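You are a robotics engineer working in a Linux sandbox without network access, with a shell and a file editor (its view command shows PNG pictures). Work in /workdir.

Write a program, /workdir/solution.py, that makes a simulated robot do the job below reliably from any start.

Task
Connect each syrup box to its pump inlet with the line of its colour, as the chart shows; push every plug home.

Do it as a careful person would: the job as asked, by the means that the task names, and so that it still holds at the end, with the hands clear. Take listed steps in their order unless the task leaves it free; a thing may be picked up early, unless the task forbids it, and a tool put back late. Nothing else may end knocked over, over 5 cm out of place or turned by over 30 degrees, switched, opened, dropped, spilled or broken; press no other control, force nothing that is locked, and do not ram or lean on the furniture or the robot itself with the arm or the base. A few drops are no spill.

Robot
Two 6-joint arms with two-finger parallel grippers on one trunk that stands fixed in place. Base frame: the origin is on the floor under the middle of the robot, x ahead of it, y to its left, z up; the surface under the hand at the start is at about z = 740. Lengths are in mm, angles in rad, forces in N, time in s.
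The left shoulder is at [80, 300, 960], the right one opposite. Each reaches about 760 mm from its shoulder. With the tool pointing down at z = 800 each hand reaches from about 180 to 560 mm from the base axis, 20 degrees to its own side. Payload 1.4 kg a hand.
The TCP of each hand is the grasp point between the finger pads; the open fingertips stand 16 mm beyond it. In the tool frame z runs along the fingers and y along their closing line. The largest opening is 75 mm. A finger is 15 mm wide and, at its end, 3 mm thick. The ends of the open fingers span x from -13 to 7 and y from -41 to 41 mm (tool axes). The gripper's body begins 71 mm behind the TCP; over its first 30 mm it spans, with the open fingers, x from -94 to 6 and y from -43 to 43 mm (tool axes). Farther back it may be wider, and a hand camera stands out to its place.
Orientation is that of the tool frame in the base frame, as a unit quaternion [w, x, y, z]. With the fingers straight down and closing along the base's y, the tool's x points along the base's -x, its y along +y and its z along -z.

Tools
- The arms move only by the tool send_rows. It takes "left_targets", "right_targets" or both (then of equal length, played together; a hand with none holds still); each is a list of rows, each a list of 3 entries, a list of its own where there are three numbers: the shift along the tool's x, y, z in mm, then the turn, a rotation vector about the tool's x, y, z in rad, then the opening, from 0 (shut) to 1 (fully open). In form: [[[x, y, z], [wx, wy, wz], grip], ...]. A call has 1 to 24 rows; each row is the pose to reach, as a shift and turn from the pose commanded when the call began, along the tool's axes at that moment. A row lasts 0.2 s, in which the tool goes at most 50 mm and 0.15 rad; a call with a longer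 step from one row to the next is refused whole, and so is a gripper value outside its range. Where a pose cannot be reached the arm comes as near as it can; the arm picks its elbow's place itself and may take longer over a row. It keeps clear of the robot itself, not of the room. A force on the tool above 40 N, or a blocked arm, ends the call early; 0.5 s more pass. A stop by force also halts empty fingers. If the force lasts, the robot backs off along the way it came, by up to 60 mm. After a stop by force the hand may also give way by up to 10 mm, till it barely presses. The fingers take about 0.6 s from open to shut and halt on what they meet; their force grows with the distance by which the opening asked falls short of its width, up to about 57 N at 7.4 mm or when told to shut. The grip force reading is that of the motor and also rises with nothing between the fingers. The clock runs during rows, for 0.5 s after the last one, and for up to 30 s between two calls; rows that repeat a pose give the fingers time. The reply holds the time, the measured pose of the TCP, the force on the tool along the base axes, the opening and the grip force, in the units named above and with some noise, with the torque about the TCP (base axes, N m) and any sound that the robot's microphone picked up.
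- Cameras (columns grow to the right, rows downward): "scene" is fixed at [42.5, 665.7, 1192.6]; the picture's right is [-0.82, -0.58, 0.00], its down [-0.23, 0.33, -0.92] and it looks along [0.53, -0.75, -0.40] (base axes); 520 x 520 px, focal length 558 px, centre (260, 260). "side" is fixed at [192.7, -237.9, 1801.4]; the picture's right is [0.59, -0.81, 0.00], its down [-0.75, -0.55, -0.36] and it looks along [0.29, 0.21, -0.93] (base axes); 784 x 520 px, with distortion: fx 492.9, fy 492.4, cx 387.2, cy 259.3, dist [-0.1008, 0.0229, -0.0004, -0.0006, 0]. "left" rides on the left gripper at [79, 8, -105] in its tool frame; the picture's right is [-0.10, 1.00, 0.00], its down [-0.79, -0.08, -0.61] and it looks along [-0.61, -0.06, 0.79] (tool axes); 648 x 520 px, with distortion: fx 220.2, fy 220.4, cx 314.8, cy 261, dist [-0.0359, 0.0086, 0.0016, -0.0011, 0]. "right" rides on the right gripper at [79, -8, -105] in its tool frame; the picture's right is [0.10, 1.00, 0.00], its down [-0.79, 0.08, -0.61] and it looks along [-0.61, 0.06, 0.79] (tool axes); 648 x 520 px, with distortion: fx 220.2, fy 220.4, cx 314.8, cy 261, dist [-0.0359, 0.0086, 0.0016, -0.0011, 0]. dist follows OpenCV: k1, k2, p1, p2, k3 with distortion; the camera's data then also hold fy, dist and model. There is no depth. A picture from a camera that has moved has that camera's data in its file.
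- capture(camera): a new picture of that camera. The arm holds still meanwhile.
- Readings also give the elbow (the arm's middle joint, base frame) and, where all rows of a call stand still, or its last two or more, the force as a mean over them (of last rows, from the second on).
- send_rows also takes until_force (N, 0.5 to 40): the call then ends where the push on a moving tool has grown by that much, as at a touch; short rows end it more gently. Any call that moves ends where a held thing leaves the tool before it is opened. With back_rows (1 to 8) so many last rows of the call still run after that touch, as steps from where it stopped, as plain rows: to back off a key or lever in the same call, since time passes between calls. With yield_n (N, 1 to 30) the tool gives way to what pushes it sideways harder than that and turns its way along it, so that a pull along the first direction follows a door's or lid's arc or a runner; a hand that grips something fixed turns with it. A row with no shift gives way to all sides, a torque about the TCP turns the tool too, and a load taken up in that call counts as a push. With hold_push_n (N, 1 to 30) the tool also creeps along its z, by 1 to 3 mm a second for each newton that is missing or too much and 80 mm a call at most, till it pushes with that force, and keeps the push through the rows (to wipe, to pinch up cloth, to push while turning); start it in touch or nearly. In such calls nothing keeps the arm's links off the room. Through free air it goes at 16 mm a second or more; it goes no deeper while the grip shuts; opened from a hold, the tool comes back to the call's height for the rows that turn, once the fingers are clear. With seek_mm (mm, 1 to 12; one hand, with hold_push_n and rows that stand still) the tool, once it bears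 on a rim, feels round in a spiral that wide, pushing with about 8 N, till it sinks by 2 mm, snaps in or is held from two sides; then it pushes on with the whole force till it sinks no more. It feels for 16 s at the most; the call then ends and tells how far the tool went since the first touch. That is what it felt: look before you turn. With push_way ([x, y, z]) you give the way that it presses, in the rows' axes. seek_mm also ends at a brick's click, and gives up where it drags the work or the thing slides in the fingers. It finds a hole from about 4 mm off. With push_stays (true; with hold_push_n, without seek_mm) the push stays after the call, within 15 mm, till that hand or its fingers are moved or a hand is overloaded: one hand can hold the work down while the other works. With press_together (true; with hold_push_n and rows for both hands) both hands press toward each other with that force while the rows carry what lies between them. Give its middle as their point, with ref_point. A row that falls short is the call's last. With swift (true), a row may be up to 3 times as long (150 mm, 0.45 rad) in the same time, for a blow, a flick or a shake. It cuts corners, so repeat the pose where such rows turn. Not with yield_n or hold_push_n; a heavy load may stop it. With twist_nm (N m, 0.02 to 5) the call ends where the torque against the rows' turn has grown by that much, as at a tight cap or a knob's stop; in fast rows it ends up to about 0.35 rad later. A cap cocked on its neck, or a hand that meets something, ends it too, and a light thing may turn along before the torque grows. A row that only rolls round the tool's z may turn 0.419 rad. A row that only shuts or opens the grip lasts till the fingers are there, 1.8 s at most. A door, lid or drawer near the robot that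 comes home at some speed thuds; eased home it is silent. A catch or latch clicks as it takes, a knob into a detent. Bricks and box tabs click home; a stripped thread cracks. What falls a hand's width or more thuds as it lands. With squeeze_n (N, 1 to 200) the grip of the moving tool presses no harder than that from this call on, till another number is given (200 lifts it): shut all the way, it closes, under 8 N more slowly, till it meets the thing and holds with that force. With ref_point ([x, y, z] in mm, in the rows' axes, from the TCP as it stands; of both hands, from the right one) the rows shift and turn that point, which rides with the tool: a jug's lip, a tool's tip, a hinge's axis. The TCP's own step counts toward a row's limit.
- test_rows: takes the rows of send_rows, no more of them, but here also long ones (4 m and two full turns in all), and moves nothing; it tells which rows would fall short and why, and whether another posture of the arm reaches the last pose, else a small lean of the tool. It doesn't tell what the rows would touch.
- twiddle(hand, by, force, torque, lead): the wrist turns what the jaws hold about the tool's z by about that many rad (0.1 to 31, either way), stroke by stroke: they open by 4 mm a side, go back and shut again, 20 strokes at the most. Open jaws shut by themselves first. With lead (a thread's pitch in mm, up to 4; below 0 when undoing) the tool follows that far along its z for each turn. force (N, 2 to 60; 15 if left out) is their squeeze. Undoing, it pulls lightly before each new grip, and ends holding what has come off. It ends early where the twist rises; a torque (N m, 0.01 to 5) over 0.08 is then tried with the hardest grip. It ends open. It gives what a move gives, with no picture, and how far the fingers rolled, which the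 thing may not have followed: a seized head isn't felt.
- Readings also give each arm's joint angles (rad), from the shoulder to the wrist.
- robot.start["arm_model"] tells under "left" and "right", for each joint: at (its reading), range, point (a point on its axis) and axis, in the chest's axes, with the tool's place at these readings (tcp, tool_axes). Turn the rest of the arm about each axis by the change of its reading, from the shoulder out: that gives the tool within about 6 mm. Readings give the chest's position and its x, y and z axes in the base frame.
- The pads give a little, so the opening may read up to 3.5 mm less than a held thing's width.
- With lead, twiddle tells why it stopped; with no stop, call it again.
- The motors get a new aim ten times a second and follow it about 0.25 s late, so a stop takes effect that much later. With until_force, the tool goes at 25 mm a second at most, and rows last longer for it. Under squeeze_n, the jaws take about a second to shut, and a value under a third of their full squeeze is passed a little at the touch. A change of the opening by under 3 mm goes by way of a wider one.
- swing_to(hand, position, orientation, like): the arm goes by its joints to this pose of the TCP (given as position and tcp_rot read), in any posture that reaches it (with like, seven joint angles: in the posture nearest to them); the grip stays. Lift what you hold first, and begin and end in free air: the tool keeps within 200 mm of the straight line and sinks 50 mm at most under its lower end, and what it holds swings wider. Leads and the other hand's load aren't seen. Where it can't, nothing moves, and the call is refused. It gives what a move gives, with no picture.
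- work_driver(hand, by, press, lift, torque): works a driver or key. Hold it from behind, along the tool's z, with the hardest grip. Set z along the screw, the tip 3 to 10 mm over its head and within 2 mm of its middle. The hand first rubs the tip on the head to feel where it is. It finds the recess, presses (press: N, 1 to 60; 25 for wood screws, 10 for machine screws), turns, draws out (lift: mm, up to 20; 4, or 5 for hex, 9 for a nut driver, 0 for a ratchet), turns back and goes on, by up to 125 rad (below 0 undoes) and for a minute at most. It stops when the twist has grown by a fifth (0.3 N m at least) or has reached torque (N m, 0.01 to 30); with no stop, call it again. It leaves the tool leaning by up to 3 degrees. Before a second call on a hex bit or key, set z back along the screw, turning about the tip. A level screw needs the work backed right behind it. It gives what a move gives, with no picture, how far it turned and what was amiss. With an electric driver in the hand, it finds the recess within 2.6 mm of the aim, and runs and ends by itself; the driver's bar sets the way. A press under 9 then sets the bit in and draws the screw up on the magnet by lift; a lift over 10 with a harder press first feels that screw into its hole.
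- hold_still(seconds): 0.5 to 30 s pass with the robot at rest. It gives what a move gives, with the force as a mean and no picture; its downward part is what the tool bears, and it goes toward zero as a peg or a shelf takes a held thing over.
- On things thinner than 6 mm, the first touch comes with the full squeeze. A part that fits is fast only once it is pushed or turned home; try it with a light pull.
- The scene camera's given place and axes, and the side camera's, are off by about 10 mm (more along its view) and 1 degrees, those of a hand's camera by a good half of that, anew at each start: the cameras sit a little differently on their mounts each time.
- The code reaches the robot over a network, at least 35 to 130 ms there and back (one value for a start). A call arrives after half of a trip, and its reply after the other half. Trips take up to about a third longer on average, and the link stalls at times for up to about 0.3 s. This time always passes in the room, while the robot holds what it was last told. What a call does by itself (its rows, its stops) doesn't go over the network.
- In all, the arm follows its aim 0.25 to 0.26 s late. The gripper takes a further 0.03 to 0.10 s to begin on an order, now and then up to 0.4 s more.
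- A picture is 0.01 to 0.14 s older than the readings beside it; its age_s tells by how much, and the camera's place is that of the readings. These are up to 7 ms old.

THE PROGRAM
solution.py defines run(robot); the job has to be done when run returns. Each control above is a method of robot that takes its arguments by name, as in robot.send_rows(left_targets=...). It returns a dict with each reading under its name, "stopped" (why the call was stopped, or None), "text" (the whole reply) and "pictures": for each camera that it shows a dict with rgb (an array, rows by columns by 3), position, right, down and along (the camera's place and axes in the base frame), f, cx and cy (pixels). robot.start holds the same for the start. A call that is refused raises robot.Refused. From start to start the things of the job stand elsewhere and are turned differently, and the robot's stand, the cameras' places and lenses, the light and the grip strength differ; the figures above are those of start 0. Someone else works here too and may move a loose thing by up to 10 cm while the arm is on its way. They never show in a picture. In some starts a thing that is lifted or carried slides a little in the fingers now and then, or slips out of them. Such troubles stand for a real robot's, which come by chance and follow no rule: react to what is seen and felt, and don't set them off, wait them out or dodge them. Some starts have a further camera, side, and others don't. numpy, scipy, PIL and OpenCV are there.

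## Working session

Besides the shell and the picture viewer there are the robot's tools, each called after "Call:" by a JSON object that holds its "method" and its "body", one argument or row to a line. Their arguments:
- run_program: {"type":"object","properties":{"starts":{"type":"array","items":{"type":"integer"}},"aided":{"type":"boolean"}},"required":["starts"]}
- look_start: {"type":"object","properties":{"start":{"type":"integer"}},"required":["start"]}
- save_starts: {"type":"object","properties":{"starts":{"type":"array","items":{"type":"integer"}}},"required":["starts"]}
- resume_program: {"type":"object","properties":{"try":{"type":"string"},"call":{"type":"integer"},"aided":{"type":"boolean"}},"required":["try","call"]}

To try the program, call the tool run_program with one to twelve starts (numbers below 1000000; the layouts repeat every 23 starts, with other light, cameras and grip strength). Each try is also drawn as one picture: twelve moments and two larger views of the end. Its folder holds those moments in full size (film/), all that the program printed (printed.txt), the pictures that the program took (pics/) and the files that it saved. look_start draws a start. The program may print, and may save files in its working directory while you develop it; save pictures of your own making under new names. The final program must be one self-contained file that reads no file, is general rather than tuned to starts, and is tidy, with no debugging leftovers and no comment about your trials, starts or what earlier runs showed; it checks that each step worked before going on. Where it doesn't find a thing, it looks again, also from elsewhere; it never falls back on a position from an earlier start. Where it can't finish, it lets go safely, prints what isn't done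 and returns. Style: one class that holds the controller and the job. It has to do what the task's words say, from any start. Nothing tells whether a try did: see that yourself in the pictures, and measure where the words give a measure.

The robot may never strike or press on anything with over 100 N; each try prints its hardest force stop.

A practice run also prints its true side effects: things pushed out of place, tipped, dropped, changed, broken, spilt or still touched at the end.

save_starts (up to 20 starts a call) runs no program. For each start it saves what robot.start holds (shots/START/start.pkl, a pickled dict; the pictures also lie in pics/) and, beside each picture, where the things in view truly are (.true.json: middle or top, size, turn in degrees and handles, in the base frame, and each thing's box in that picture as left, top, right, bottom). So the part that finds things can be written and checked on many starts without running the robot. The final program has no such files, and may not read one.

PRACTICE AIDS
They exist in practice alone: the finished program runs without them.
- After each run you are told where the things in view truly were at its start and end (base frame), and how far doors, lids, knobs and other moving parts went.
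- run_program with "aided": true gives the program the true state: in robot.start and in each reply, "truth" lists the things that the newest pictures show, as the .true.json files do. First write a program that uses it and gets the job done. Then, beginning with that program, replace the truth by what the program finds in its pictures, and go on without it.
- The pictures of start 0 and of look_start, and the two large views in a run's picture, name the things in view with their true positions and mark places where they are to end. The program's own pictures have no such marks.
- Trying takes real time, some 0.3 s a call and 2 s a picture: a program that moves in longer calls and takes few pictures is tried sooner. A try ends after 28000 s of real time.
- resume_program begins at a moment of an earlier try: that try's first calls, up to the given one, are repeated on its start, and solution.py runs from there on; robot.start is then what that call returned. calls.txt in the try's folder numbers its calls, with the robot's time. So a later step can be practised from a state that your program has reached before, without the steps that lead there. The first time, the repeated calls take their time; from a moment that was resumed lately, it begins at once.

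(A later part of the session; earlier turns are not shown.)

```bash
cd /workdir; python3 sm.py '023*' | cut -c1-420
```

```text
== runs/023_start47  blu>P yel>P ora>P gre>P
171 blu>B r 1 42 0.0 L w16.6 |P182 .3 .3 .3 .3 .14! OK ;
222 red>P r 1 25 relay 3.5 L w16.5 SD230[422,-160,749,-34,16] ; red>P
277 yel>B l 1 42 lean-20 sk-13 o35 1.1 L w16.6 |P290 H(0,-3,0) .14! OK ;
312 red>B l 1 42 0.0 L h15.0 w16.6 |P324 H(0,-6,0) . .15! OK ; gre>B
389 ora>B r 1 42 0.0 L h10.0 w16.4^ held back 399 32 INSERT FAILED 399 SD399[462,-120,749,-30,16] ;
409 ora>B r 1 42 0.0 L w16.5 |P419 H(0,3,0) .4 .3 .3 . .3 .3 H(0,-4,0) .4 .3 .3 .2 .2 INSERT FAILED 482 SD482[440,-160,749,-34,16] ;
493 ora>B r 1 42 0.0 L w16.4 |P503 .3 .2 .3 .2 .13! OK END 766.5 [] ;

== runs/023_start48  blu>P yel>P gre>P red>P ora>P blu>B
231 red>B r 1 25 relay 3.5 L w16.6 SD239[422,180,749,67,16] ;
247 red>B r 1 25 relay 3.5 L w16.6 SD255[462,-120,749,-54,16] lag 17 held back 262 35 ;
270 red>B l 1 42 0.0 L-none(273) w16.9 lag 18 held back 280 46 INSERT FAILED 280 SD280[462,120,749,24,16] held back 281 42 ;
289 red>B l 1 42 0.0 L L h10.0 w0.0^ PICK FAILED ;
304 gre>B r 1 42 0.0 L w16.2 |P313 .4 .31! OK TUG 340 yellow [534.06 254.29 748.95] (array([528., 204., 740.]), 'left', 0.4, -0.3) hose 0 0.93 width 4.5 [-115.61 -0. -0. ] ; yel>B ora>B
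430 red>B l 1 42 2.5 L h12.0 w4.0^ PICK FAILED ;
443 red>B l 1 42 2.5 L w16.6 lag 27 held back 453 34 INSERT FAILED 453 SD453[478,220,749,13,16] held back 454 39 ;
462 red>B l 1 25 lean-30 o26 relay 5.5 L L w0.0 PICK FAILED TUG 477 red [521.86 128.52 749.02] (array([408., 38., 740.]), 'left', 0.4, 0) hose 21 0.02 TUG 484 red [522.41 129.43 749.02] (array([374., 70., 740.]), 'left', 0.0, 0) hose -21 0.6 width 4.2 [-38. -29.33 -3.46] held back 0.6666666666666666 [17.69 -1.67 0.4 ] ;
498 red>B l 1 10 lean-30 o26 relay 8.3 L h12.0 w0.0^ PICK FAILED TUG 511 red [507.63 136.35 748.98] (array([362., 4., 740.]), 'left', 0.0, 0) hose 21 0.7 width 4.2 [ -1.29 -35.35 -2.75] ;
525 red>B l 1 10 lean-30 o26 relay 8.3 L L-none(529) h17.0 <F40> w0.1 PICK FAILED TUG 543 red [502.54 134.3 748.99] (array([368., 44., 740.]), 'left', 0.0, 0) hose -19 0.64 width 4.2 [-32.36 -38.98 -3.36] held back 0.6666666666666666 [16.37 10.99 -1.7 ] ;
557 red>B l -1 25 lean30 o26 relay 6.5 L L h10.0 w16.7^ SD566[418,240,749,55,16] lag 29 held back 568 65 ;
575 red>B l 1 42 0.0 L-none(577) L-none(579) h10.0 not lowered [-14.52 3.5 26.57] PICK FAILED ;
586 red>B l 1 42 sk-13 o35 0.4 L-none(588) L L-none(592) PICK FAILED ;
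597 red>B l 1 42 lean20 o26 1.2 L L <F40> not lowered [-17.47 -3.1 16.98] PICK FAILED TUG 610 red [529.25 22.2 749.11] (array([394., 94., 740.]), 'left', 0.0, 0) hose 15 0.84 width 4.1 [-44.38 31.73 -3.34] held back 0.5 [16.75 -7.66 -2. ] ;
624 red>B l 1 42 lean-10 0.3 L-none(626) h17.0 w16.5 |P637 a-9,-2 .29! OK END 1044.6 [] ;

== runs/023_start52  blu>P gre>P yel>P red>P ora>P blu>B gre>B yel>B red>B
345 ora>B r 1 42 sk26 o39 0.9 L h21.0 w16.6 |P357 .12! OK END 546.7 [] ;

== runs/023_start53  gre>P blu>P yel>P ora>P red>P blu>B
249 yel>B l 1 42 lean-20 sk-13 o35 1.1 L w16.3 |P261 H(0,-4,1) .15! OK ; red>B gre>B
349 ora>B r 1 42 0.0 L L h21.0 w16.7 SD358[386,-280,749,-66,16] ;
368 ora>B r 1 42 0.0 L w16.4 |P380 .15! OK END 599.3 [] ;

== runs/023_start54  blu>P
73 gre>P l 1 42 sk-26 o39 0.9 L w16.5 |P87 . .3 .3 .3 .3 .3 .3 .3 .3 .15! OK ; yel>P red>P ora>P blu>B
288 ora>B r 1 42 lean10 sk26 o39 1.2 L w16.4 |P301 . .3 .2 .3 .3 .3 .15! OK ; yel>B red>B
428 gre>B r 1 42 0.0 L w16.3 |P439 .36! OK END 673.8 [] ;

== runs/023_start55  blu>P gre>P red>P yel>P
180 yel>B l 1 42 lean-10 sk-13 o35 0.8 L h16.0 w16.4 |P192 H(0,-5,0) .15! OK ;
213 red>B l -1 25 relay 4.0 L w16.5 SD220[433,280,749,88,16] ; blu>B ora>P ora>B gre>B
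361 red>B l 1 42 sk-26 o39 0.9 L w16.2 |P372 .19! OK END 581.4 [] ;

== runs/023_start61  gre>P ora>P yel>P
135 yel>B l 1 10 lean-20 relay 4.0 L w16.4 SD142[351,360,749,80,16] ;
153 blu>P l 1 42 0.0 L w16.5 |P165(unseen) |P168 . .4 . .2 .15! OK ;
201 blu>B l 1 42 0.9 L h10.0 w16.5^ |P214 H(6,0,0) .3 .3 .3 .3 .3 .3 .3 .15! OK ; red>P ora>B
344 gre>B r 1 42 0.0 L <#348 ~ right hand out of reach, approached as far as the arm> PICK FAILED ;
355 gre>B r 1 42 sk-26 o39 0.9 L-none(359) h10.0 w9.8^ PICK FAILED ;
371 gre>B r 1 42 0.0 <#373 ~ right hand out of reach, approached as far as the arm> PICK FAILED ; yel>B red>B
440 gre>B r 1 42 sk-13 o35 0.4 L-none(443) PICK FAILED ;
448 gre>B r 1 42 lean-10 2.8 L-none(452) PICK FAILED ;
458 gre>B r -1 25 relay 4.0 L-none(461) h10.0 w4.2^ PICK FAILED ;
472 gre>B r 1 42 0.0 L h10.0 w4.4^ PICK FAILED ;
490 gre>B l 1 25 relay 3.5 L-none(493) PICK FAILED ;
502 gre>B r 1 42 0.0 L-none(505) PICK FAILED ;
510 gre>B r 1 42 0.9 L-none(513) PICK FAILED ;
518 gre>B r 1 42 2.5 L L h10.0 w4.4^ PICK FAILED ;
534 gre>B r -1 10 relay 4.3 L-none(537) PICK FAILED ;
542 gre>B l 1 10 sk13 o35 relay 4.2 L L L-none(551) w4.9 PICK FAILED ;
562 gre>B l 1 25 relay 3.5 L L PICK FAILED TUG 572 green [350.83 78.43 749. ] (array([342., 12., 740.]), 'left', 0.0, 0) hose 0 0.0 ;
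579 gre>B r -1 10 relay 4.3 L h10.0 w5.9^ PICK FAILED ;
599 gre>B r -1 25 relay 4.0 L-none(602) PICK FAILED ;
611 gre>B r 1 -5 sk26 o39 relay 4.5 L-none(614) PICK FAILED TUG 623 green [235.11 30.79 749.04] (array([256., 104., 740.]), 'left', 0.0, 0) hose -2 0.79 width 3.9 [135.92 0. 0. ] held back 0.0 [ 0. 0. -20.] ;
638 gre>B l -1 -5 sk-26 o39 relay 6.0 L-none(641) PICK FAILED TUG 650 green [239.33 15.28 748.94] (array([236., 72., 740.]), 'left', 0.0, 0) hose 0 0.0 ;
662 gre>B l 1 25 relay 6.0 L-none(665) PICK FAILED TUG 674 green [298.9 62.38 748.99] (array([282., 20., 740.]), 'left', 0.0, 0) hose 4 0.86 ;
694 gre>B l 1 10 relay 3.8 L-none(697) PICK FAILED ;
710 gre>B l -1 25 relay 4.5 L-none(713) w0.0 PICK FAILED ;
732 gre>B l 1 10 relay 6.3 L-none(735) PICK FAILED ;
740 gre>B r 1 42 2.5 L L-none(746) PICK FAILED TUG 759 green [237. 216.16 749.06] (array([244., 134., 740.]), 'left', 0.0, 0) hose 12 0.51 ;
774 gre>B l -1 10 sk13 o35 relay 5.2 L-none(777) PICK FAILED ;
790 gre>B l -1 25 relay 7.0 L-none(793) w0.0 PICK FAILED ;
804 gre>B l 1 25 relay 3.5 L L L-none(811) PICK FAILED END 1311.7 [('green', 'green')] ;

== runs/023_start62  blu>P gre>P
100 yel>P r 1 42 lean10 sk13 o35 0.8 L w16.8 |P114 . .3 .3 .3 .15! OK ; ora>P red>P blu>B gre>B
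298 yel>B l 1 42 lean-20 0.7 L w16.6 |P310 H(0,-5,0) .15! OK ; red>B
365 ora>B l 1 25 relay 3.5 L w16.7 SD373[456,-140,749,-51,16] ;
385 ora>B r 1 42 sk13 o35 0.4 L w16.8 |P397 .13! OK END 620.2 [] ;

== runs/023_start65 
30 blu>P l 1 42 sk-13 o35 0.4 L w16.5 |P42 H(6,0,0) . .13! OK ; red>P ora>P yel>P gre>P
213 blu>B r 1 42 0.0 L h15.0 w16.4 |P225 H(8,0,0) .4 .2 .3 .3 .2 .15! OK ; yel>B
307 red>B r 1 25 relay 3.5 L h10.0 w16.6^ SD315[424,-160,749,-85,16] lag 12 ; red>B gre>B
406 ora>B r 1 42 lean20 sk13 o35 1.1 L w16.4 |P418 .4 .3 . .3 .14! OK END 674.6 [] ;

== runs/023_start66  blu>P yel>P gre>P red>P ora>P blu>B
237 gre>B r 1 42 0.0 L w16.3 |P248 .36! OK TUG 270 yellow [517.98 422.05 749. ] (array([518., 364., 740.]), 'left', 0.0, 0.3) hose 1 0.75 width 3.9 [-96.32 -0. -0. ] ; yel>B red>B
361 ora>B r -1 25 relay 4.0 L w16.4 SD368[461,-220,749,-72,16] ;
379 ora>B r 1 42 sk13 o35 0.4 L w16.5 |P391 .13! OK END 650.4 [] ;

== runs/023_start67  blu>P ora>P
98 yel>P r 1 42 lean20 sk13 o35 1.1 L w16.6 |P111 H(0,-3,0) .3 .16! OK ; gre>P red>P blu>B ora>B gre>B
329 yel>B l 1 10 lean-20 o26 relay 4.5 L w16.2 SD336[423,420,749,63,16] ; yel>B
379 red>B l 1 42 sk-13 o35 0.4 L w16.4 |P392 . .3 .11! OK END 621.2 [] ;

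== runs/023_start79  blu>P yel>P ora>P red>P blu>B
223 gre>P r 1 42 0.0 L h11.0 w16.3^ |P236 H(0,7,-3) .3 . .3 .3 .3 . .2 H(0,2,5) .2 .3 .2 .2 .2 INSERT FAILED 299 SD299[322,80,749,71,16] lag 12 ; gre>P
344 ora>B r 1 42 lean10 sk13 o35 0.8 L w17.0 |P356 .3 . . . .3 .13! OK ;
390 gre>B r 1 42 0.0 L w16.2 |P401 .16! OK TUG 421 yellow [469.76 230.98 748.95] (array([458., 178., 740.]), 'left', 0.0, 0.3) hose -1 0.89 width 3.6 [-107.28 -0. -0. ] ; yel>B
471 red>B l 1 42 sk-26 o39 0.9 L w16.5 |P483 . .4 . .36! OK END 769.5 [] ;
```

```bash
cd /workdir && ls && wc -l parts/*.py && python3 sm.py '023*'
```

```text
__pycache__
base.py
cam.py
dev.py
e1.py
e10.py
e11.py
e12.py
e13.py
e2.py
e3.py
e4.py
e5.py
e6.py
e7.py
e8.py
e9.py
ed.py
final.py
kin.py
lg.sh
mk.sh
mont.py
parts
pics
replay.py
runs
shots
sm.py
solution.py
start0
t_a.py
t_b.py
t_block.py
t_c.py
t_chart.py
t_col.py
t_cov.py
t_d.py
t_dim.py
t_disp.py
t_end.py
t_f.py
t_find.py
t_fing.py
t_held.py
t_hold.py
t_hold2.py
t_hold3.py
t_hold4.py
t_hold5.py
t_hold6.py
t_hold7.py
t_hov.py
t_ik.py
t_kin.py
t_load.py
t_mock.py
t_mod.py
t_moved.py
t_near.py
t_nip.py
t_ord.py
t_out.py
t_peck.py
t_pk2.py
t_plan.py
t_plug.py
t_port.py
t_rect.py
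t_reg.py
t_sd.py
t_spot.py
t_stiff.py
t_tilt.py
t_tipd.py
t_tr.py
t_v.py
tmp
top.py
v_.py
vis.py
   99 parts/0head.py
  249 parts/1motion.py
  396 parts/2vision.py
  121 parts/3plugs.py
   48 parts/4chart.py
  225 parts/5plan.py
  339 parts/6handle.py
  205 parts/7job.py
 1682 total

== runs/023_start47  blu>P yel>P ora>P gre>P
171 blu>B r 1 42 0.0 L w16.6 |P182 .3 .3 .3 .3 .14! OK ;
222 red>P r 1 25 relay 3.5 L w16.5 SD230[422,-160,749,-34,16] ; red>P
277 yel>B l 1 42 lean-20 sk-13 o35 1.1 L w16.6 |P290 H(0,-3,0) .14! OK ;
312 red>B l 1 42 0.0 L h15.0 w16.6 |P324 H(0,-6,0) . .15! OK ; gre>B
389 ora>B r 1 42 0.0 L h10.0 w16.4^ held back 399 32 INSERT FAILED 399 SD399[462,-120,749,-30,16] ;
409 ora>B r 1 42 0.0 L w16.5 |P419 H(0,3,0) .4 .3 .3 . .3 .3 H(0,-4,0) .4 .3 .3 .2 .2 INSERT FAILED 482 SD482[440,-160,749,-34,16] ;
493 ora>B r 1 42 0.0 L w16.4 |P503 .3 .2 .3 .2 .13! OK END 766.5 [] ;

== runs/023_start48  blu>P yel>P gre>P red>P ora>P blu>B
231 red>B r 1 25 relay 3.5 L w16.6 SD239[422,180,749,67,16] ;
247 red>B r 1 25 relay 3.5 L w16.6 SD255[462,-120,749,-54,16] lag 17 held back 262 35 ;
270 red>B l 1 42 0.0 L-none(273) w16.9 lag 18 held back 280 46 INSERT FAILED 280 SD280[462,120,749,24,16] held back 281 42 ;
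289 red>B l 1 42 0.0 L L h10.0 w0.0^ PICK FAILED ;
304 gre>B r 1 42 0.0 L w16.2 |P313 .4 .31! OK TUG 340 yellow [534.06 254.29 748.95] (array([528., 204., 740.]), 'left', 0.4, -0.3) hose 0 0.93 width 4.5 [-115.61 -0. -0. ] ; yel>B ora>B
430 red>B l 1 42 2.5 L h12.0 w4.0^ PICK FAILED ;
443 red>B l 1 42 2.5 L w16.6 lag 27 held back 453 34 INSERT FAILED 453 SD453[478,220,749,13,16] held back 454 39 ;
462 red>B l 1 25 lean-30 o26 relay 5.5 L L w0.0 PICK FAILED TUG 477 red [521.86 128.52 749.02] (array([408., 38., 740.]), 'left', 0.4, 0) hose 21 0.02 TUG 484 red [522.41 129.43 749.02] (array([374., 70., 740.]), 'left', 0.0, 0) hose -21 0.6 width 4.2 [-38. -29.33 -3.46] held back 0.6666666666666666 [17.69 -1.67 0.4 ] ;
498 red>B l 1 10 lean-30 o26 relay 8.3 L h12.0 w0.0^ PICK FAILED TUG 511 red [507.63 136.35 748.98] (array([362., 4., 740.]), 'left', 0.0, 0) hose 21 0.7 width 4.2 [ -1.29 -35.35 -2.75] ;
525 red>B l 1 10 lean-30 o26 relay 8.3 L L-none(529) h17.0 <F40> w0.1 PICK FAILED TUG 543 red [502.54 134.3 748.99] (array([368., 44., 740.]), 'left', 0.0, 0) hose -19 0.64 width 4.2 [-32.36 -38.98 -3.36] held back 0.6666666666666666 [16.37 10.99 -1.7 ] ;
557 red>B l -1 25 lean30 o26 relay 6.5 L L h10.0 w16.7^ SD566[418,240,749,55,16] lag 29 held back 568 65 ;
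575 red>B l 1 42 0.0 L-none(577) L-none(579) h10.0 not lowered [-14.52 3.5 26.57] PICK FAILED ;
586 red>B l 1 42 sk-13 o35 0.4 L-none(588) L L-none(592) PICK FAILED ;
597 red>B l 1 42 lean20 o26 1.2 L L <F40> not lowered [-17.47 -3.1 16.98] PICK FAILED TUG 610 red [529.25 22.2 749.11] (array([394., 94., 740.]), 'left', 0.0, 0) hose 15 0.84 width 4.1 [-44.38 31.73 -3.34] held back 0.5 [16.75 -7.66 -2. ] ;
624 red>B l 1 42 lean-10 0.3 L-none(626) h17.0 w16.5 |P637 a-9,-2 .29! OK END 1044.6 [] ;

== runs/023_start52  blu>P gre>P yel>P red>P ora>P blu>B gre>B yel>B red>B
345 ora>B r 1 42 sk26 o39 0.9 L h21.0 w16.6 |P357 .12! OK END 546.7 [] ;

== runs/023_start53  gre>P blu>P yel>P ora>P red>P blu>B
249 yel>B l 1 42 lean-20 sk-13 o35 1.1 L w16.3 |P261 H(0,-4,1) .15! OK ; red>B gre>B
349 ora>B r 1 42 0.0 L L h21.0 w16.7 SD358[386,-280,749,-66,16] ;
368 ora>B r 1 42 0.0 L w16.4 |P380 .15! OK END 599.3 [] ;

== runs/023_start54  blu>P
73 gre>P l 1 42 sk-26 o39 0.9 L w16.5 |P87 . .3 .3 .3 .3 .3 .3 .3 .3 .15! OK ; yel>P red>P ora>P blu>B
288 ora>B r 1 42 lean10 sk26 o39 1.2 L w16.4 |P301 . .3 .2 .3 .3 .3 .15! OK ; yel>B red>B
428 gre>B r 1 42 0.0 L w16.3 |P439 .36! OK END 673.8 [] ;

== runs/023_start55  blu>P gre>P red>P yel>P
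180 yel>B l 1 42 lean-10 sk-13 o35 0.8 L h16.0 w16.4 |P192 H(0,-5,0) .15! OK ;
213 red>B l -1 25 relay 4.0 L w16.5 SD220[433,280,749,88,16] ; blu>B ora>P ora>B gre>B
361 red>B l 1 42 sk-26 o39 0.9 L w16.2 |P372 .19! OK END 581.4 [] ;

== runs/023_start61  gre>P ora>P yel>P
135 yel>B l 1 10 lean-20 relay 4.0 L w16.4 SD142[351,360,749,80,16] ;
153 blu>P l 1 42 0.0 L w16.5 |P165(unseen) |P168 . .4 . .2 .15! OK ;
201 blu>B l 1 42 0.9 L h10.0 w16.5^ |P214 H(6,0,0) .3 .3 .3 .3 .3 .3 .3 .15! OK ; red>P ora>B
344 gre>B r 1 42 0.0 L <#348 ~ right hand out of reach, approached as far as the arm> PICK FAILED ;
355 gre>B r 1 42 sk-26 o39 0.9 L-none(359) h10.0 w9.8^ PICK FAILED ;
371 gre>B r 1 42 0.0 <#373 ~ right hand out of reach, approached as far as the arm> PICK FAILED ; yel>B red>B
440 gre>B r 1 42 sk-13 o35 0.4 L-none(443) PICK FAILED ;
448 gre>B r 1 42 lean-10 2.8 L-none(452) PICK FAILED ;
458 gre>B r -1 25 relay 4.0 L-none(461) h10.0 w4.2^ PICK FAILED ;
472 gre>B r 1 42 0.0 L h10.0 w4.4^ PICK FAILED ;
490 gre>B l 1 25 relay 3.5 L-none(493) PICK FAILED ;
502 gre>B r 1 42 0.0 L-none(505) PICK FAILED ;
510 gre>B r 1 42 0.9 L-none(513) PICK FAILED ;
518 gre>B r 1 42 2.5 L L h10.0 w4.4^ PICK FAILED ;
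534 gre>B r -1 10 relay 4.3 L-none(537) PICK FAILED ;
542 gre>B l 1 10 sk13 o35 relay 4.2 L L L-none(551) w4.9 PICK FAILED ;
562 gre>B l 1 25 relay 3.5 L L PICK FAILED TUG 572 green [350.83 78.43 749. ] (array([342., 12., 740.]), 'left', 0.0, 0) hose 0 0.0 ;
579 gre>B r -1 10 relay 4.3 L h10.0 w5.9^ PICK FAILED ;
599 gre>B r -1 25 relay 4.0 L-none(602) PICK FAILED ;
611 gre>B r 1 -5 sk26 o39 relay 4.5 L-none(614) PICK FAILED TUG 623 green [235.11 30.79 749.04] (array([256., 104., 740.]), 'left', 0.0, 0) hose -2 0.79 width 3.9 [135.92 0. 0. ] held back 0.0 [ 0. 0. -20.] ;
638 gre>B l -1 -5 sk-26 o39 relay 6.0 L-none(641) PICK FAILED TUG 650 green [239.33 15.28 748.94] (array([236., 72., 740.]), 'left', 0.0, 0) hose 0 0.0 ;
662 gre>B l 1 25 relay 6.0 L-none(665) PICK FAILED TUG 674 green [298.9 62.38 748.99] (array([282., 20., 740.]), 'left', 0.0, 0) hose 4 0.86 ;
694 gre>B l 1 10 relay 3.8 L-none(697) PICK FAILED ;
710 gre>B l -1 25 relay 4.5 L-none(713) w0.0 PICK FAILED ;
732 gre>B l 1 10 relay 6.3 L-none(735) PICK FAILED ;
740 gre>B r 1 42 2.5 L L-none(746) PICK FAILED TUG 759 green [237. 216.16 749.06] (array([244., 134., 740.]), 'left', 0.0, 0) hose 12 0.51 ;
774 gre>B l -1 10 sk13 o35 relay 5.2 L-none(777) PICK FAILED ;
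790 gre>B l -1 25 relay 7.0 L-none(793) w0.0 PICK FAILED ;
804 gre>B l 1 25 relay 3.5 L L L-none(811) PICK FAILED END 1311.7 [('green', 'green')] ;

== runs/023_start62  blu>P gre>P
100 yel>P r 1 42 lean10 sk13 o35 0.8 L w16.8 |P114 . .3 .3 .3 .15! OK ; ora>P red>P blu>B gre>B
298 yel>B l 1 42 lean-20 0.7 L w16.6 |P310 H(0,-5,0) .15! OK ; red>B
365 ora>B l 1 25 relay 3.5 L w16.7 SD373[456,-140,749,-51,16] ;
385 ora>B r 1 42 sk13 o35 0.4 L w16.8 |P397 .13! OK END 620.2 [] ;

== runs/023_start65 
30 blu>P l 1 42 sk-13 o35 0.4 L w16.5 |P42 H(6,0,0) . .13! OK ; red>P ora>P yel>P gre>P
213 blu>B r 1 42 0.0 L h15.0 w16.4 |P225 H(8,0,0) .4 .2 .3 .3 .2 .15! OK ; yel>B
307 red>B r 1 25 relay 3.5 L h10.0 w16.6^ SD315[424,-160,749,-85,16] lag 12 ; red>B gre>B
406 ora>B r 1 42 lean20 sk13 o35 1.1 L w16.4 |P418 .4 .3 . .3 .14! OK END 674.6 [] ;

== runs/023_start66  blu>P yel>P gre>P red>P ora>P blu>B
237 gre>B r 1 42 0.0 L w16.3 |P248 .36! OK TUG 270 yellow [517.98 422.05 749. ] (array([518., 364., 740.]), 'left', 0.0, 0.3) hose 1 0.75 width 3.9 [-96.32 -0. -0. ] ; yel>B red>B
361 ora>B r -1 25 relay 4.0 L w16.4 SD368[461,-220,749,-72,16] ;
379 ora>B r 1 42 sk13 o35 0.4 L w16.5 |P391 .13! OK END 650.4 [] ;

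== runs/023_start67  blu>P ora>P
98 yel>P r 1 42 lean20 sk13 o35 1.1 L w16.6 |P111 H(0,-3,0) .3 .16! OK ; gre>P red>P blu>B ora>B gre>B
329 yel>B l 1 10 lean-20 o26 relay 4.5 L w16.2 SD336[423,420,749,63,16] ; yel>B
379 red>B l 1 42 sk-13 o35 0.4 L w16.4 |P392 . .3 .11! OK END 621.2 [] ;

== runs/023_start79  blu>P yel>P ora>P red>P blu>B
223 gre>P r 1 42 0.0 L h11.0 w16.3^ |P236 H(0,7,-3) .3 . .3 .3 .3 . .2 H(0,2,5) .2 .3 .2 .2 .2 INSERT FAILED 299 SD299[322,80,749,71,16] lag 12 ; gre>P
344 ora>B r 1 42 lean10 sk13 o35 0.8 L w17.0 |P356 .3 . . . .3 .13! OK ;
390 gre>B r 1 42 0.0 L w16.2 |P401 .16! OK TUG 421 yellow [469.76 230.98 748.95] (array([458., 178., 740.]), 'left', 0.0, 0.3) hose -1 0.89 width 3.6 [-107.28 -0. -0. ] ; yel>B
471 red>B l 1 42 sk-26 o39 0.9 L w16.5 |P483 . .4 . .36! OK END 769.5 [] ;
```

```bash
cd /workdir && cat parts/0head.py parts/1motion.py
```

```text
"""Connects each syrup box to its pump inlet with the line of its colour.

Lengths are in mm, angles in rad. A pose is a pair (position, rotation matrix).
"Read" poses are those that the motors report; all others are corrected by a
calibration that the hand cameras keep up against the fronts of boxes and pump.
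"""
import itertools
from types import SimpleNamespace as Record

import cv2
import numpy as np
from scipy.optimize import linear_sum_assignment
from scipy.spatial.transform import Rotation

DEG = np.pi / 180
X, Y, Z = np.eye(3)
SPOKES = np.array([(0, np.cos(a), np.sin(a)) for a in np.arange(24) * 15 * DEG])
SIDES = {"left": 1, "right": -1}
JOINTS = [0, 1, 3, 4, 5, 6]
JOINT_STIFFNESS = np.array([80e3, 80e3, 80e3, 10e3, 10e3, 10e3])  # N mm / rad
JOINT_SLACK = np.array([2.5, 1.5, 2, 4, 4, 4]) / 1000  # their play from picture to picture
# How far a joint's aim leads it when it runs down and up; refined while working.
FRICTION_LEAD = np.array([[-6, -22, -18, -17, -16, -15], [6, 18, 12, 16, 16, 15]]) / 1000
MOST_STRAIN = np.array([40, 40, 40, 80, 80, 80]) / 1000  # extra lead against a line's pull

# Hue, its tolerance and the least saturation of each line and label.
COLOURS = {"red": (2, 12, 0.5), "yellow": (49, 8, 0.52), "blue": (223, 18, 0.4),
           "orange": (23.5, 7, 0.5), "green": (120, 34, 0.32)}
# The digits 1 to 5 as pen strokes: x and y of each point in turn.
DIGITS = [(2, 5, 9, 0, 9, 24, 1, 24, 16, 24),
          (1, 6, 4, 1, 8, 0, 13, 1, 15, 6, 12, 11, 4, 18, 1, 24, 16, 24),
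          (1, 5, 4, 1, 10, 0, 14, 3, 14, 8, 7, 12, 14, 14, 15, 19, 12, 23, 5, 24, 1, 19),
          (12, 24, 12, 0, 0, 17, 17, 17),
          (15, 0, 3, 0, 2, 11, 8, 9, 14, 11, 15, 17, 13, 23, 5, 24, 1, 19)]
TABLE_COLOUR = np.array([200, 185, 160])
FRONTS = [*COLOURS, "pump"]

TABLE = 740.0
SIGHT = 750.0  # how far a hand camera sees well
TRUNK_LIMIT = 192.0  # the least x of a hand camera
SOCKET_HEIGHT = 45.0
INLET_PITCH = 46.0
SIZES = {name: np.array([150, 250, 120] if name == "pump" else [150, 110, 135]) for name in FRONTS}
GRID_STEP = 2
GRID = np.moveaxis(np.mgrid[170:690:GRID_STEP, -720:720:GRID_STEP, TABLE:TABLE + 1][..., 0], 0, 2)

# A plug, measured along its axis from the middle of its coloured barrel.
BARREL_RADIUS = 9.0
BARREL_END = 15.0
NOZZLE_END = 31.0
FERRULE_END = -27.0
LINE_LENGTH = 550.0
SEEN = 0.36  # the share of its outline at which a plug in a socket counts as seen

# The hand leans back by TILT to keep its body off the boxes; TIP is then its lowest point.
TILT = 42 * DEG
OTHER_TILTS = (25 * DEG, 10 * DEG, -5 * DEG)
TIP = np.array([5.7, 0.0, 16.0])
WRIST = np.array([-44.0, 0.0, -166.0])
GRASP_BEHIND = 11.0
HELD_WIDTH = (13.5, 17.9)
HOVER, OVER_HOSES, ON_TABLE = 75.0, 5.5, -3.0  # heights aimed at with TIP
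CARRY_PACE = 28.0
LEAST_LAG, MOST_LAG = 20.0, 45.0  # a hand is held back; at a first try and at the last
TIME_LIMIT = 2400.0

# Where the tip is aimed, aside and above a socket, and where it feels round from there.
# It is run OVERRUN past the socket's face, and so slides down that by a few mm.
AIM = np.array([0.0, 1.6])
PECKS = np.array([(0, 0), (0, -2.2), (0, 2.5), (2, 0), (-2, 0),
                  (0, 0), (1.8, -3), (-1.8, -3), (2, 3), (-2, 3)])
OVERRUN = 5.0
LIGHT_PUSHES, HARD_PUSHES = (3.0, 6.5, 10.0), (18.0, 22.0, 26.0)  # N

# Places to look from: x, y, z, heading and tilt. The outlooks' x counts from the row of fronts.
APART = (320, 320, 1010, 0, 0)
SURVEY = [(330, 160, 960, -10, 42), (340, 300, 930, -50, 30), (340, 240, 940, 30, 35)]
FARTHER_OUT = [(330, 450, 980, 0, 40), (330, 120, 1020, -25, 30), (330, 330, 1020, 15, 30)]
OUTLOOKS = [(-160, 320, 925, 0, 13), (-135, 170, 960, -10, 8), (-145, 430, 940, -10, 12)]


class SyrupLines:
    def __init__(self, robot):
        self.robot = robot
        self.reading = dict(robot.start)
        self.arms = {name: self.make_arm(name, 13 * i) for i, name in enumerate(SIDES)}
        # The calibration holds, for each arm, joint offsets, shoulder sag and camera
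        # mount, and then x, y and turn of each front.
        arm = [0.01, 0.02, 0.02, 0.04, 0.04, 0.06, 0.02, 7, 7, 7, 0.01, 0.01, 0.01]
        self.state = np.zeros(26 + 3 * len(FRONTS))
        self.spread = np.diag(np.square(2 * arm + [50, 50, 0.2] * len(FRONTS)))
        self.slots = {name: slice(26 + 3 * i, 29 + 3 * i) for i, name in enumerate(FRONTS)}
        self.found = set()
        self.chart = np.zeros((5, 5))
        self.ports = []
        self.ground = {}
        self.failed = []
        self.snapped = False

    # ---------------------------------------------------------------- geometry

    @staticmethod
    def turn(vector):
        return cv2.Rodrigues(np.asarray(vector, float))[0]

    @staticmethod
    def turn_of(matrix):
        return Rotation.from_matrix(matrix).as_rotvec()

    @staticmethod
    def unit(vectors):
        return vectors / (np.linalg.norm(vectors, axis=-1, keepdims=True) + 1e-12)

    @staticmethod
    def level(heading):
        return np.stack([np.cos(heading), np.sin(heading), 0.0 * heading], -1)

    @staticmethod
    def distance(points, place):
        """How far points are from a place, seen from above."""
        return np.linalg.norm((points - place)[..., :2], axis=-1)

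    @staticmethod
    def heading_of(axis):
        return np.arctan2(axis[1], axis[0])

    def attitude(self, heading, tilt, lean=0.0):
        """Tool axes: fingers down, camera looking along heading, leaning back and aside."""
        return (self.turn(heading * Z) @ self.turn(lean * X) @ self.turn(-tilt * Y)
                @ np.diag([-1.0, 1.0, -1.0]))

    def make_arm(self, name, first):
        start = self.robot.start
        model = start["arm_model"][name]
        chest, axes = np.array(start["chest position"]), np.array(start["chest axes"])
        tool = Rotation.from_matrix((np.array(model["tool_axes"]) @ axes).T).as_matrix()
        picture = start["pictures"][name]
        upright = np.c_[picture["right"], picture["down"], picture["along"]] * [-1, -1, 1]
        arm = Record(
            name=name, side=SIDES[name], slot=slice(first, first + 13),
            zero=np.array(model["at"])[JOINTS], limits=np.array(model["range"])[JOINTS].T,
            points=chest + np.array(model["point"])[JOINTS] @ axes,
            axes=self.unit(np.array(model["axis"])[JOINTS] @ axes),
            tool=(chest + np.array(model["tcp"]) @ axes, tool),
            lead=FRICTION_LEAD.copy(), slack=np.zeros(6), strain=np.zeros(6),
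            held=None, leash=MOST_LAG, gains=None, opening=min(start[name + "_opening"], 75.0))
        arm.camera = ((picture["position"] - arm.tool[0]) @ tool,
                      Rotation.from_matrix(tool.T @ upright).as_matrix())
        arm.joints = self.inverse(arm, self.read_pose(arm), arm.zero)[0]
        arm.aim = arm.joints.copy()
        return arm

    def forward(self, arm, joints):
        """The tool's position and axes, and a point on and the direction of each joint axis."""
        turn, shift, points, axes = np.eye(3), np.zeros(3), [], []
        for point, axis, angle in zip(arm.points, arm.axes, joints - arm.zero):
            points.append(turn @ point + shift)
            axes.append(turn @ axis)
            turn = turn @ self.turn(axis * angle)
            shift = points[-1] - turn @ point
        return turn @ arm.tool[0] + shift, turn @ arm.tool[1], np.array(points), np.array(axes)

    def inverse(self, arm, pose, joints=(0, 0.9, 1.6, 0.3, 1.57, 0)):
        """Joint angles for a pose, without regard to their ends, and whether they reach it."""
        joints = np.array(joints, float)
        for _ in range(30):
            position, turn, points, axes = self.forward(arm, joints)
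            error = np.r_[(pose[0] - position) / 200, self.turn_of(pose[1] @ turn.T)]
            if error @ error < 1e-9:
                return joints, True
            rates = np.c_[np.cross(axes, position - points) / 200, axes]
            step = np.linalg.solve(rates @ rates.T + 1e-3 * np.eye(6), rates @ error)
            joints += step * min(1.0, 0.5 / np.abs(step).max())
        return joints, False

    def read_pose(self, arm):
        w, x, y, z = self.reading[arm.name + "_tcp_rot"]
        return (np.array(self.reading[arm.name + "_position"], float),
                Rotation.from_quat([x, y, z, w]).as_matrix())

    def reach_of(self, arm, joints):
        """How far out the wrist is, from about -1 to 1: the shoulder sags with it."""
        points = self.forward(arm, joints)[2]
        return np.linalg.norm((points[3] - points[1])[:2]) / 200 - 1.5

    def offsets(self, arm, joints):
        """True joint angles less read ones."""
        own = self.state[arm.slot]
        return own[:6] + arm.slack + np.eye(6)[1] * own[6] * self.reach_of(arm, joints)

    def pose(self, arm):
        return self.forward(arm, arm.joints + self.offsets(arm, arm.joints))[:2]

    def joints_for(self, arm, pose, margin=0.0):
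        """The joint readings at which the tool has this pose, or None if there are none."""
        joints, reached = self.inverse(arm, pose)
        joints -= self.offsets(arm, joints)
        low, high = arm.limits
        stretched = joints[2] < 0.35 + 2 * margin
        if not reached or stretched or min(*(joints - low), *(high - joints)) < 0.035 + margin:
            return None
        position, turn = self.forward(arm, joints)[:2]
        return joints if (position + turn @ arm.camera[0])[0] > TRUNK_LIMIT else None

    # ------------------------------------------------------------------ motion

    def note(self, reply):
        self.reading.update(reply)
        self.snapped |= "snap" in str(reply.get("heard"))
        for arm in self.arms.values():
            joints = np.array(self.reading[arm.name + "_joint angles"])[JOINTS]
            arm.joints = self.inverse(arm, self.read_pose(arm), joints)[0]

    def send(self, arm, aims, **options):
        """Plays joint aims as rows, one each; False if the robot stopped on the way."""
        aims = np.clip(aims, arm.limits[0] + 0.004, arm.limits[1] - 0.004)
        for first in range(0, len(aims), 24):
            origin, axes = self.forward(arm, arm.aim)[:2]
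            rows = []
            for aim in aims[first:first + 24]:
                position, turn = self.forward(arm, aim)[:2]
                rows.append([((position - origin) @ axes).tolist(),
                             self.turn_of(axes.T @ turn).tolist(), arm.opening / 75])
            try:
                self.note(self.robot.send_rows(**{arm.name + "_targets": rows}, **options))
                failed = self.reading["stopped"] or "out of reach" in self.reading["text"]
            except self.robot.Refused:
                failed = True
            arm.aim = aim
            if failed:
                for either in self.arms.values():
                    self.rest(either)
                return False
        return True

    def rest(self, arm):
        """Commands the pose where the arm is, so that the commanded pose is known."""
        arm.aim = arm.joints.copy()
        try:
            self.note(self.robot.swing_to(
                hand=arm.name, position=self.reading[arm.name + "_position"],
                orientation=self.reading[arm.name + "_tcp_rot"],
                like=self.reading[arm.name + "_joint angles"]))
        except self.robot.Refused:
            pass

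    def steps(self, arm, start, goal, pace):
        """Joint aims from start to goal that move the tool by at most pace each."""
        probes = [self.forward(arm, joints) for joints in np.linspace(start, goal, 7)]
        count = max(max(np.linalg.norm(b[0] - a[0]) / pace,
                        np.linalg.norm(self.turn_of(a[1].T @ b[1])) / min(0.13, pace / 120))
                    for a, b in zip(probes, probes[1:]))
        return list(np.linspace(start, goal, int(6 * count) + 2)[1:])

    def led(self, arm, joints, change):
        """The aim at which joints that run in the sense of change come to rest there."""
        return joints + np.where(change > 0, arm.lead[1], arm.lead[0])

    def learn_friction(self, arm, goal, change):
        for j in np.flatnonzero(np.abs(change) > 0.012):
            arm.lead[int(change[j] > 0), j] += np.clip(goal[j] - arm.joints[j], -0.015, 0.015) / 2
        arm.lead = np.clip(arm.lead, FRICTION_LEAD - 0.03, FRICTION_LEAD + 0.03)

    def drive(self, arm, way, pace=35.0, learn=True):
        """Goes through joint readings, leading each joint by what its friction holds back."""
        aims = [arm.aim]
        for previous, goal in zip([arm.joints, *way], way):
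            change = goal - previous
            aim = np.where(np.abs(change) > 0.001, self.led(arm, goal, change), aims[-1])
            aims += self.steps(arm, aims[-1], aim, pace)
        easing = [aims[-1] + share * (aims[-2] - aims[-1]) for share in (0.4, 0.12, 0, 0)]
        if not self.send(arm, aims[1:-1] + easing):
            return False
        if learn and not arm.held:
            self.learn_friction(arm, goal, change)
        return True

    def lag(self, arm, joints):
        """How far the tool is from where these joint readings would have it."""
        return np.linalg.norm(self.read_pose(arm)[0] - self.forward(arm, joints)[0])

    def move(self, arm, *poses, pace=35.0, learn=True):
        """Goes through poses; False if one is out of reach or the arm was stopped."""
        way = [self.joints_for(arm, pose) for pose in poses]
        return all(joints is not None for joints in way) and self.drive(arm, way, pace, learn)

    def run_up(self, arm, pose, point, way):
        """A joint motion that brings a point of the tool straight in and turns every joint."""
        goal, changes = self.inverse(arm, pose)[0], []
        for yaw, pitch in itertools.product((-0.03, 0, 0.03), repeat=2):
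            turn = self.turn(yaw * Z) @ pose[1] @ self.turn(pitch * Y)
            start = pose[0] + (pose[1] - turn) @ point - 12 * way
            changes.append(goal - self.inverse(arm, (start, turn), goal)[0])
        return max(changes, key=lambda change: np.abs(change[:5]).min())

    def land(self, arm, pose, run_up, gain):
        """Backs off and runs up to a pose: joints that start from rest would stick or jump.

        The share gain of what they miss it by is added to their lead for the next time.
        """
        goal = self.joints_for(arm, pose)
        if goal is None:
            return False
        back = self.led(arm, goal + arm.strain - run_up, -run_up)
        aim = self.led(arm, goal + arm.strain, run_up)
        if not self.send(arm, [*self.steps(arm, arm.aim, back, 15), back,
                               *np.linspace(aim - run_up, aim, 5), aim]):
            return False
        missed = np.clip(goal - arm.joints, -MOST_STRAIN / 2, MOST_STRAIN / 2)
        arm.strain = np.clip(arm.strain + gain * missed, -MOST_STRAIN, MOST_STRAIN)
        return True

    def press(self, arm, pose, point, force):
        """Aims so far past a pose that the soft joints there bear a force at a tool's point.

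        A hard push is left to the robot's force control, and taken off again at once.
        """
        goal = self.joints_for(arm, pose, -0.08)
        if goal is None:
            return
        ahead = self.inverse(arm, (pose[0] + 2 * self.unit(force), pose[1]), goal)[0]
        change = ahead - self.offsets(arm, goal) - goal
        position, turn, pivots, hinges = self.forward(arm, ahead)
        give = np.cross(hinges, position + turn @ point - pivots) @ force / JOINT_STIFFNESS
        aim = np.where(np.abs(change) > 0.001, self.led(arm, goal, change), goal) + give
        aims = self.steps(arm, arm.aim, aim + arm.strain, 45)
        if np.linalg.norm(force) < HARD_PUSHES[0] - 1:
            self.send(arm, aims)
        else:
            way = self.unit(force) @ self.forward(arm, arm.aim)[1]
            self.send(arm, aims + aims[-1:] * 4, push_way=way.tolist(),
                      hold_push_n=float(np.linalg.norm(force)))
            log('   hard', self.robot.n, self.reading[arm.name + '_force'], self.reading.get(arm.name + '_mean force'), self.pose(arm)[0] - pose[0], self.turn_of(self.pose(arm)[1] @ pose[1].T) / DEG)
            self.rest(arm)

    def relax(self, arm):
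        """Takes a push off."""
        aim = arm.joints + arm.lead.mean(axis=0) + arm.strain
        self.send(arm, self.steps(arm, arm.aim, aim, 45))

    def grip(self, arm, opening):
        """Sets the fingers' opening and gives the one that they reach."""
        arm.opening = opening
        for _ in range(3):
            if self.send(arm, [arm.aim] * 2):
                break
        return self.reading[arm.name + "_opening"]
```

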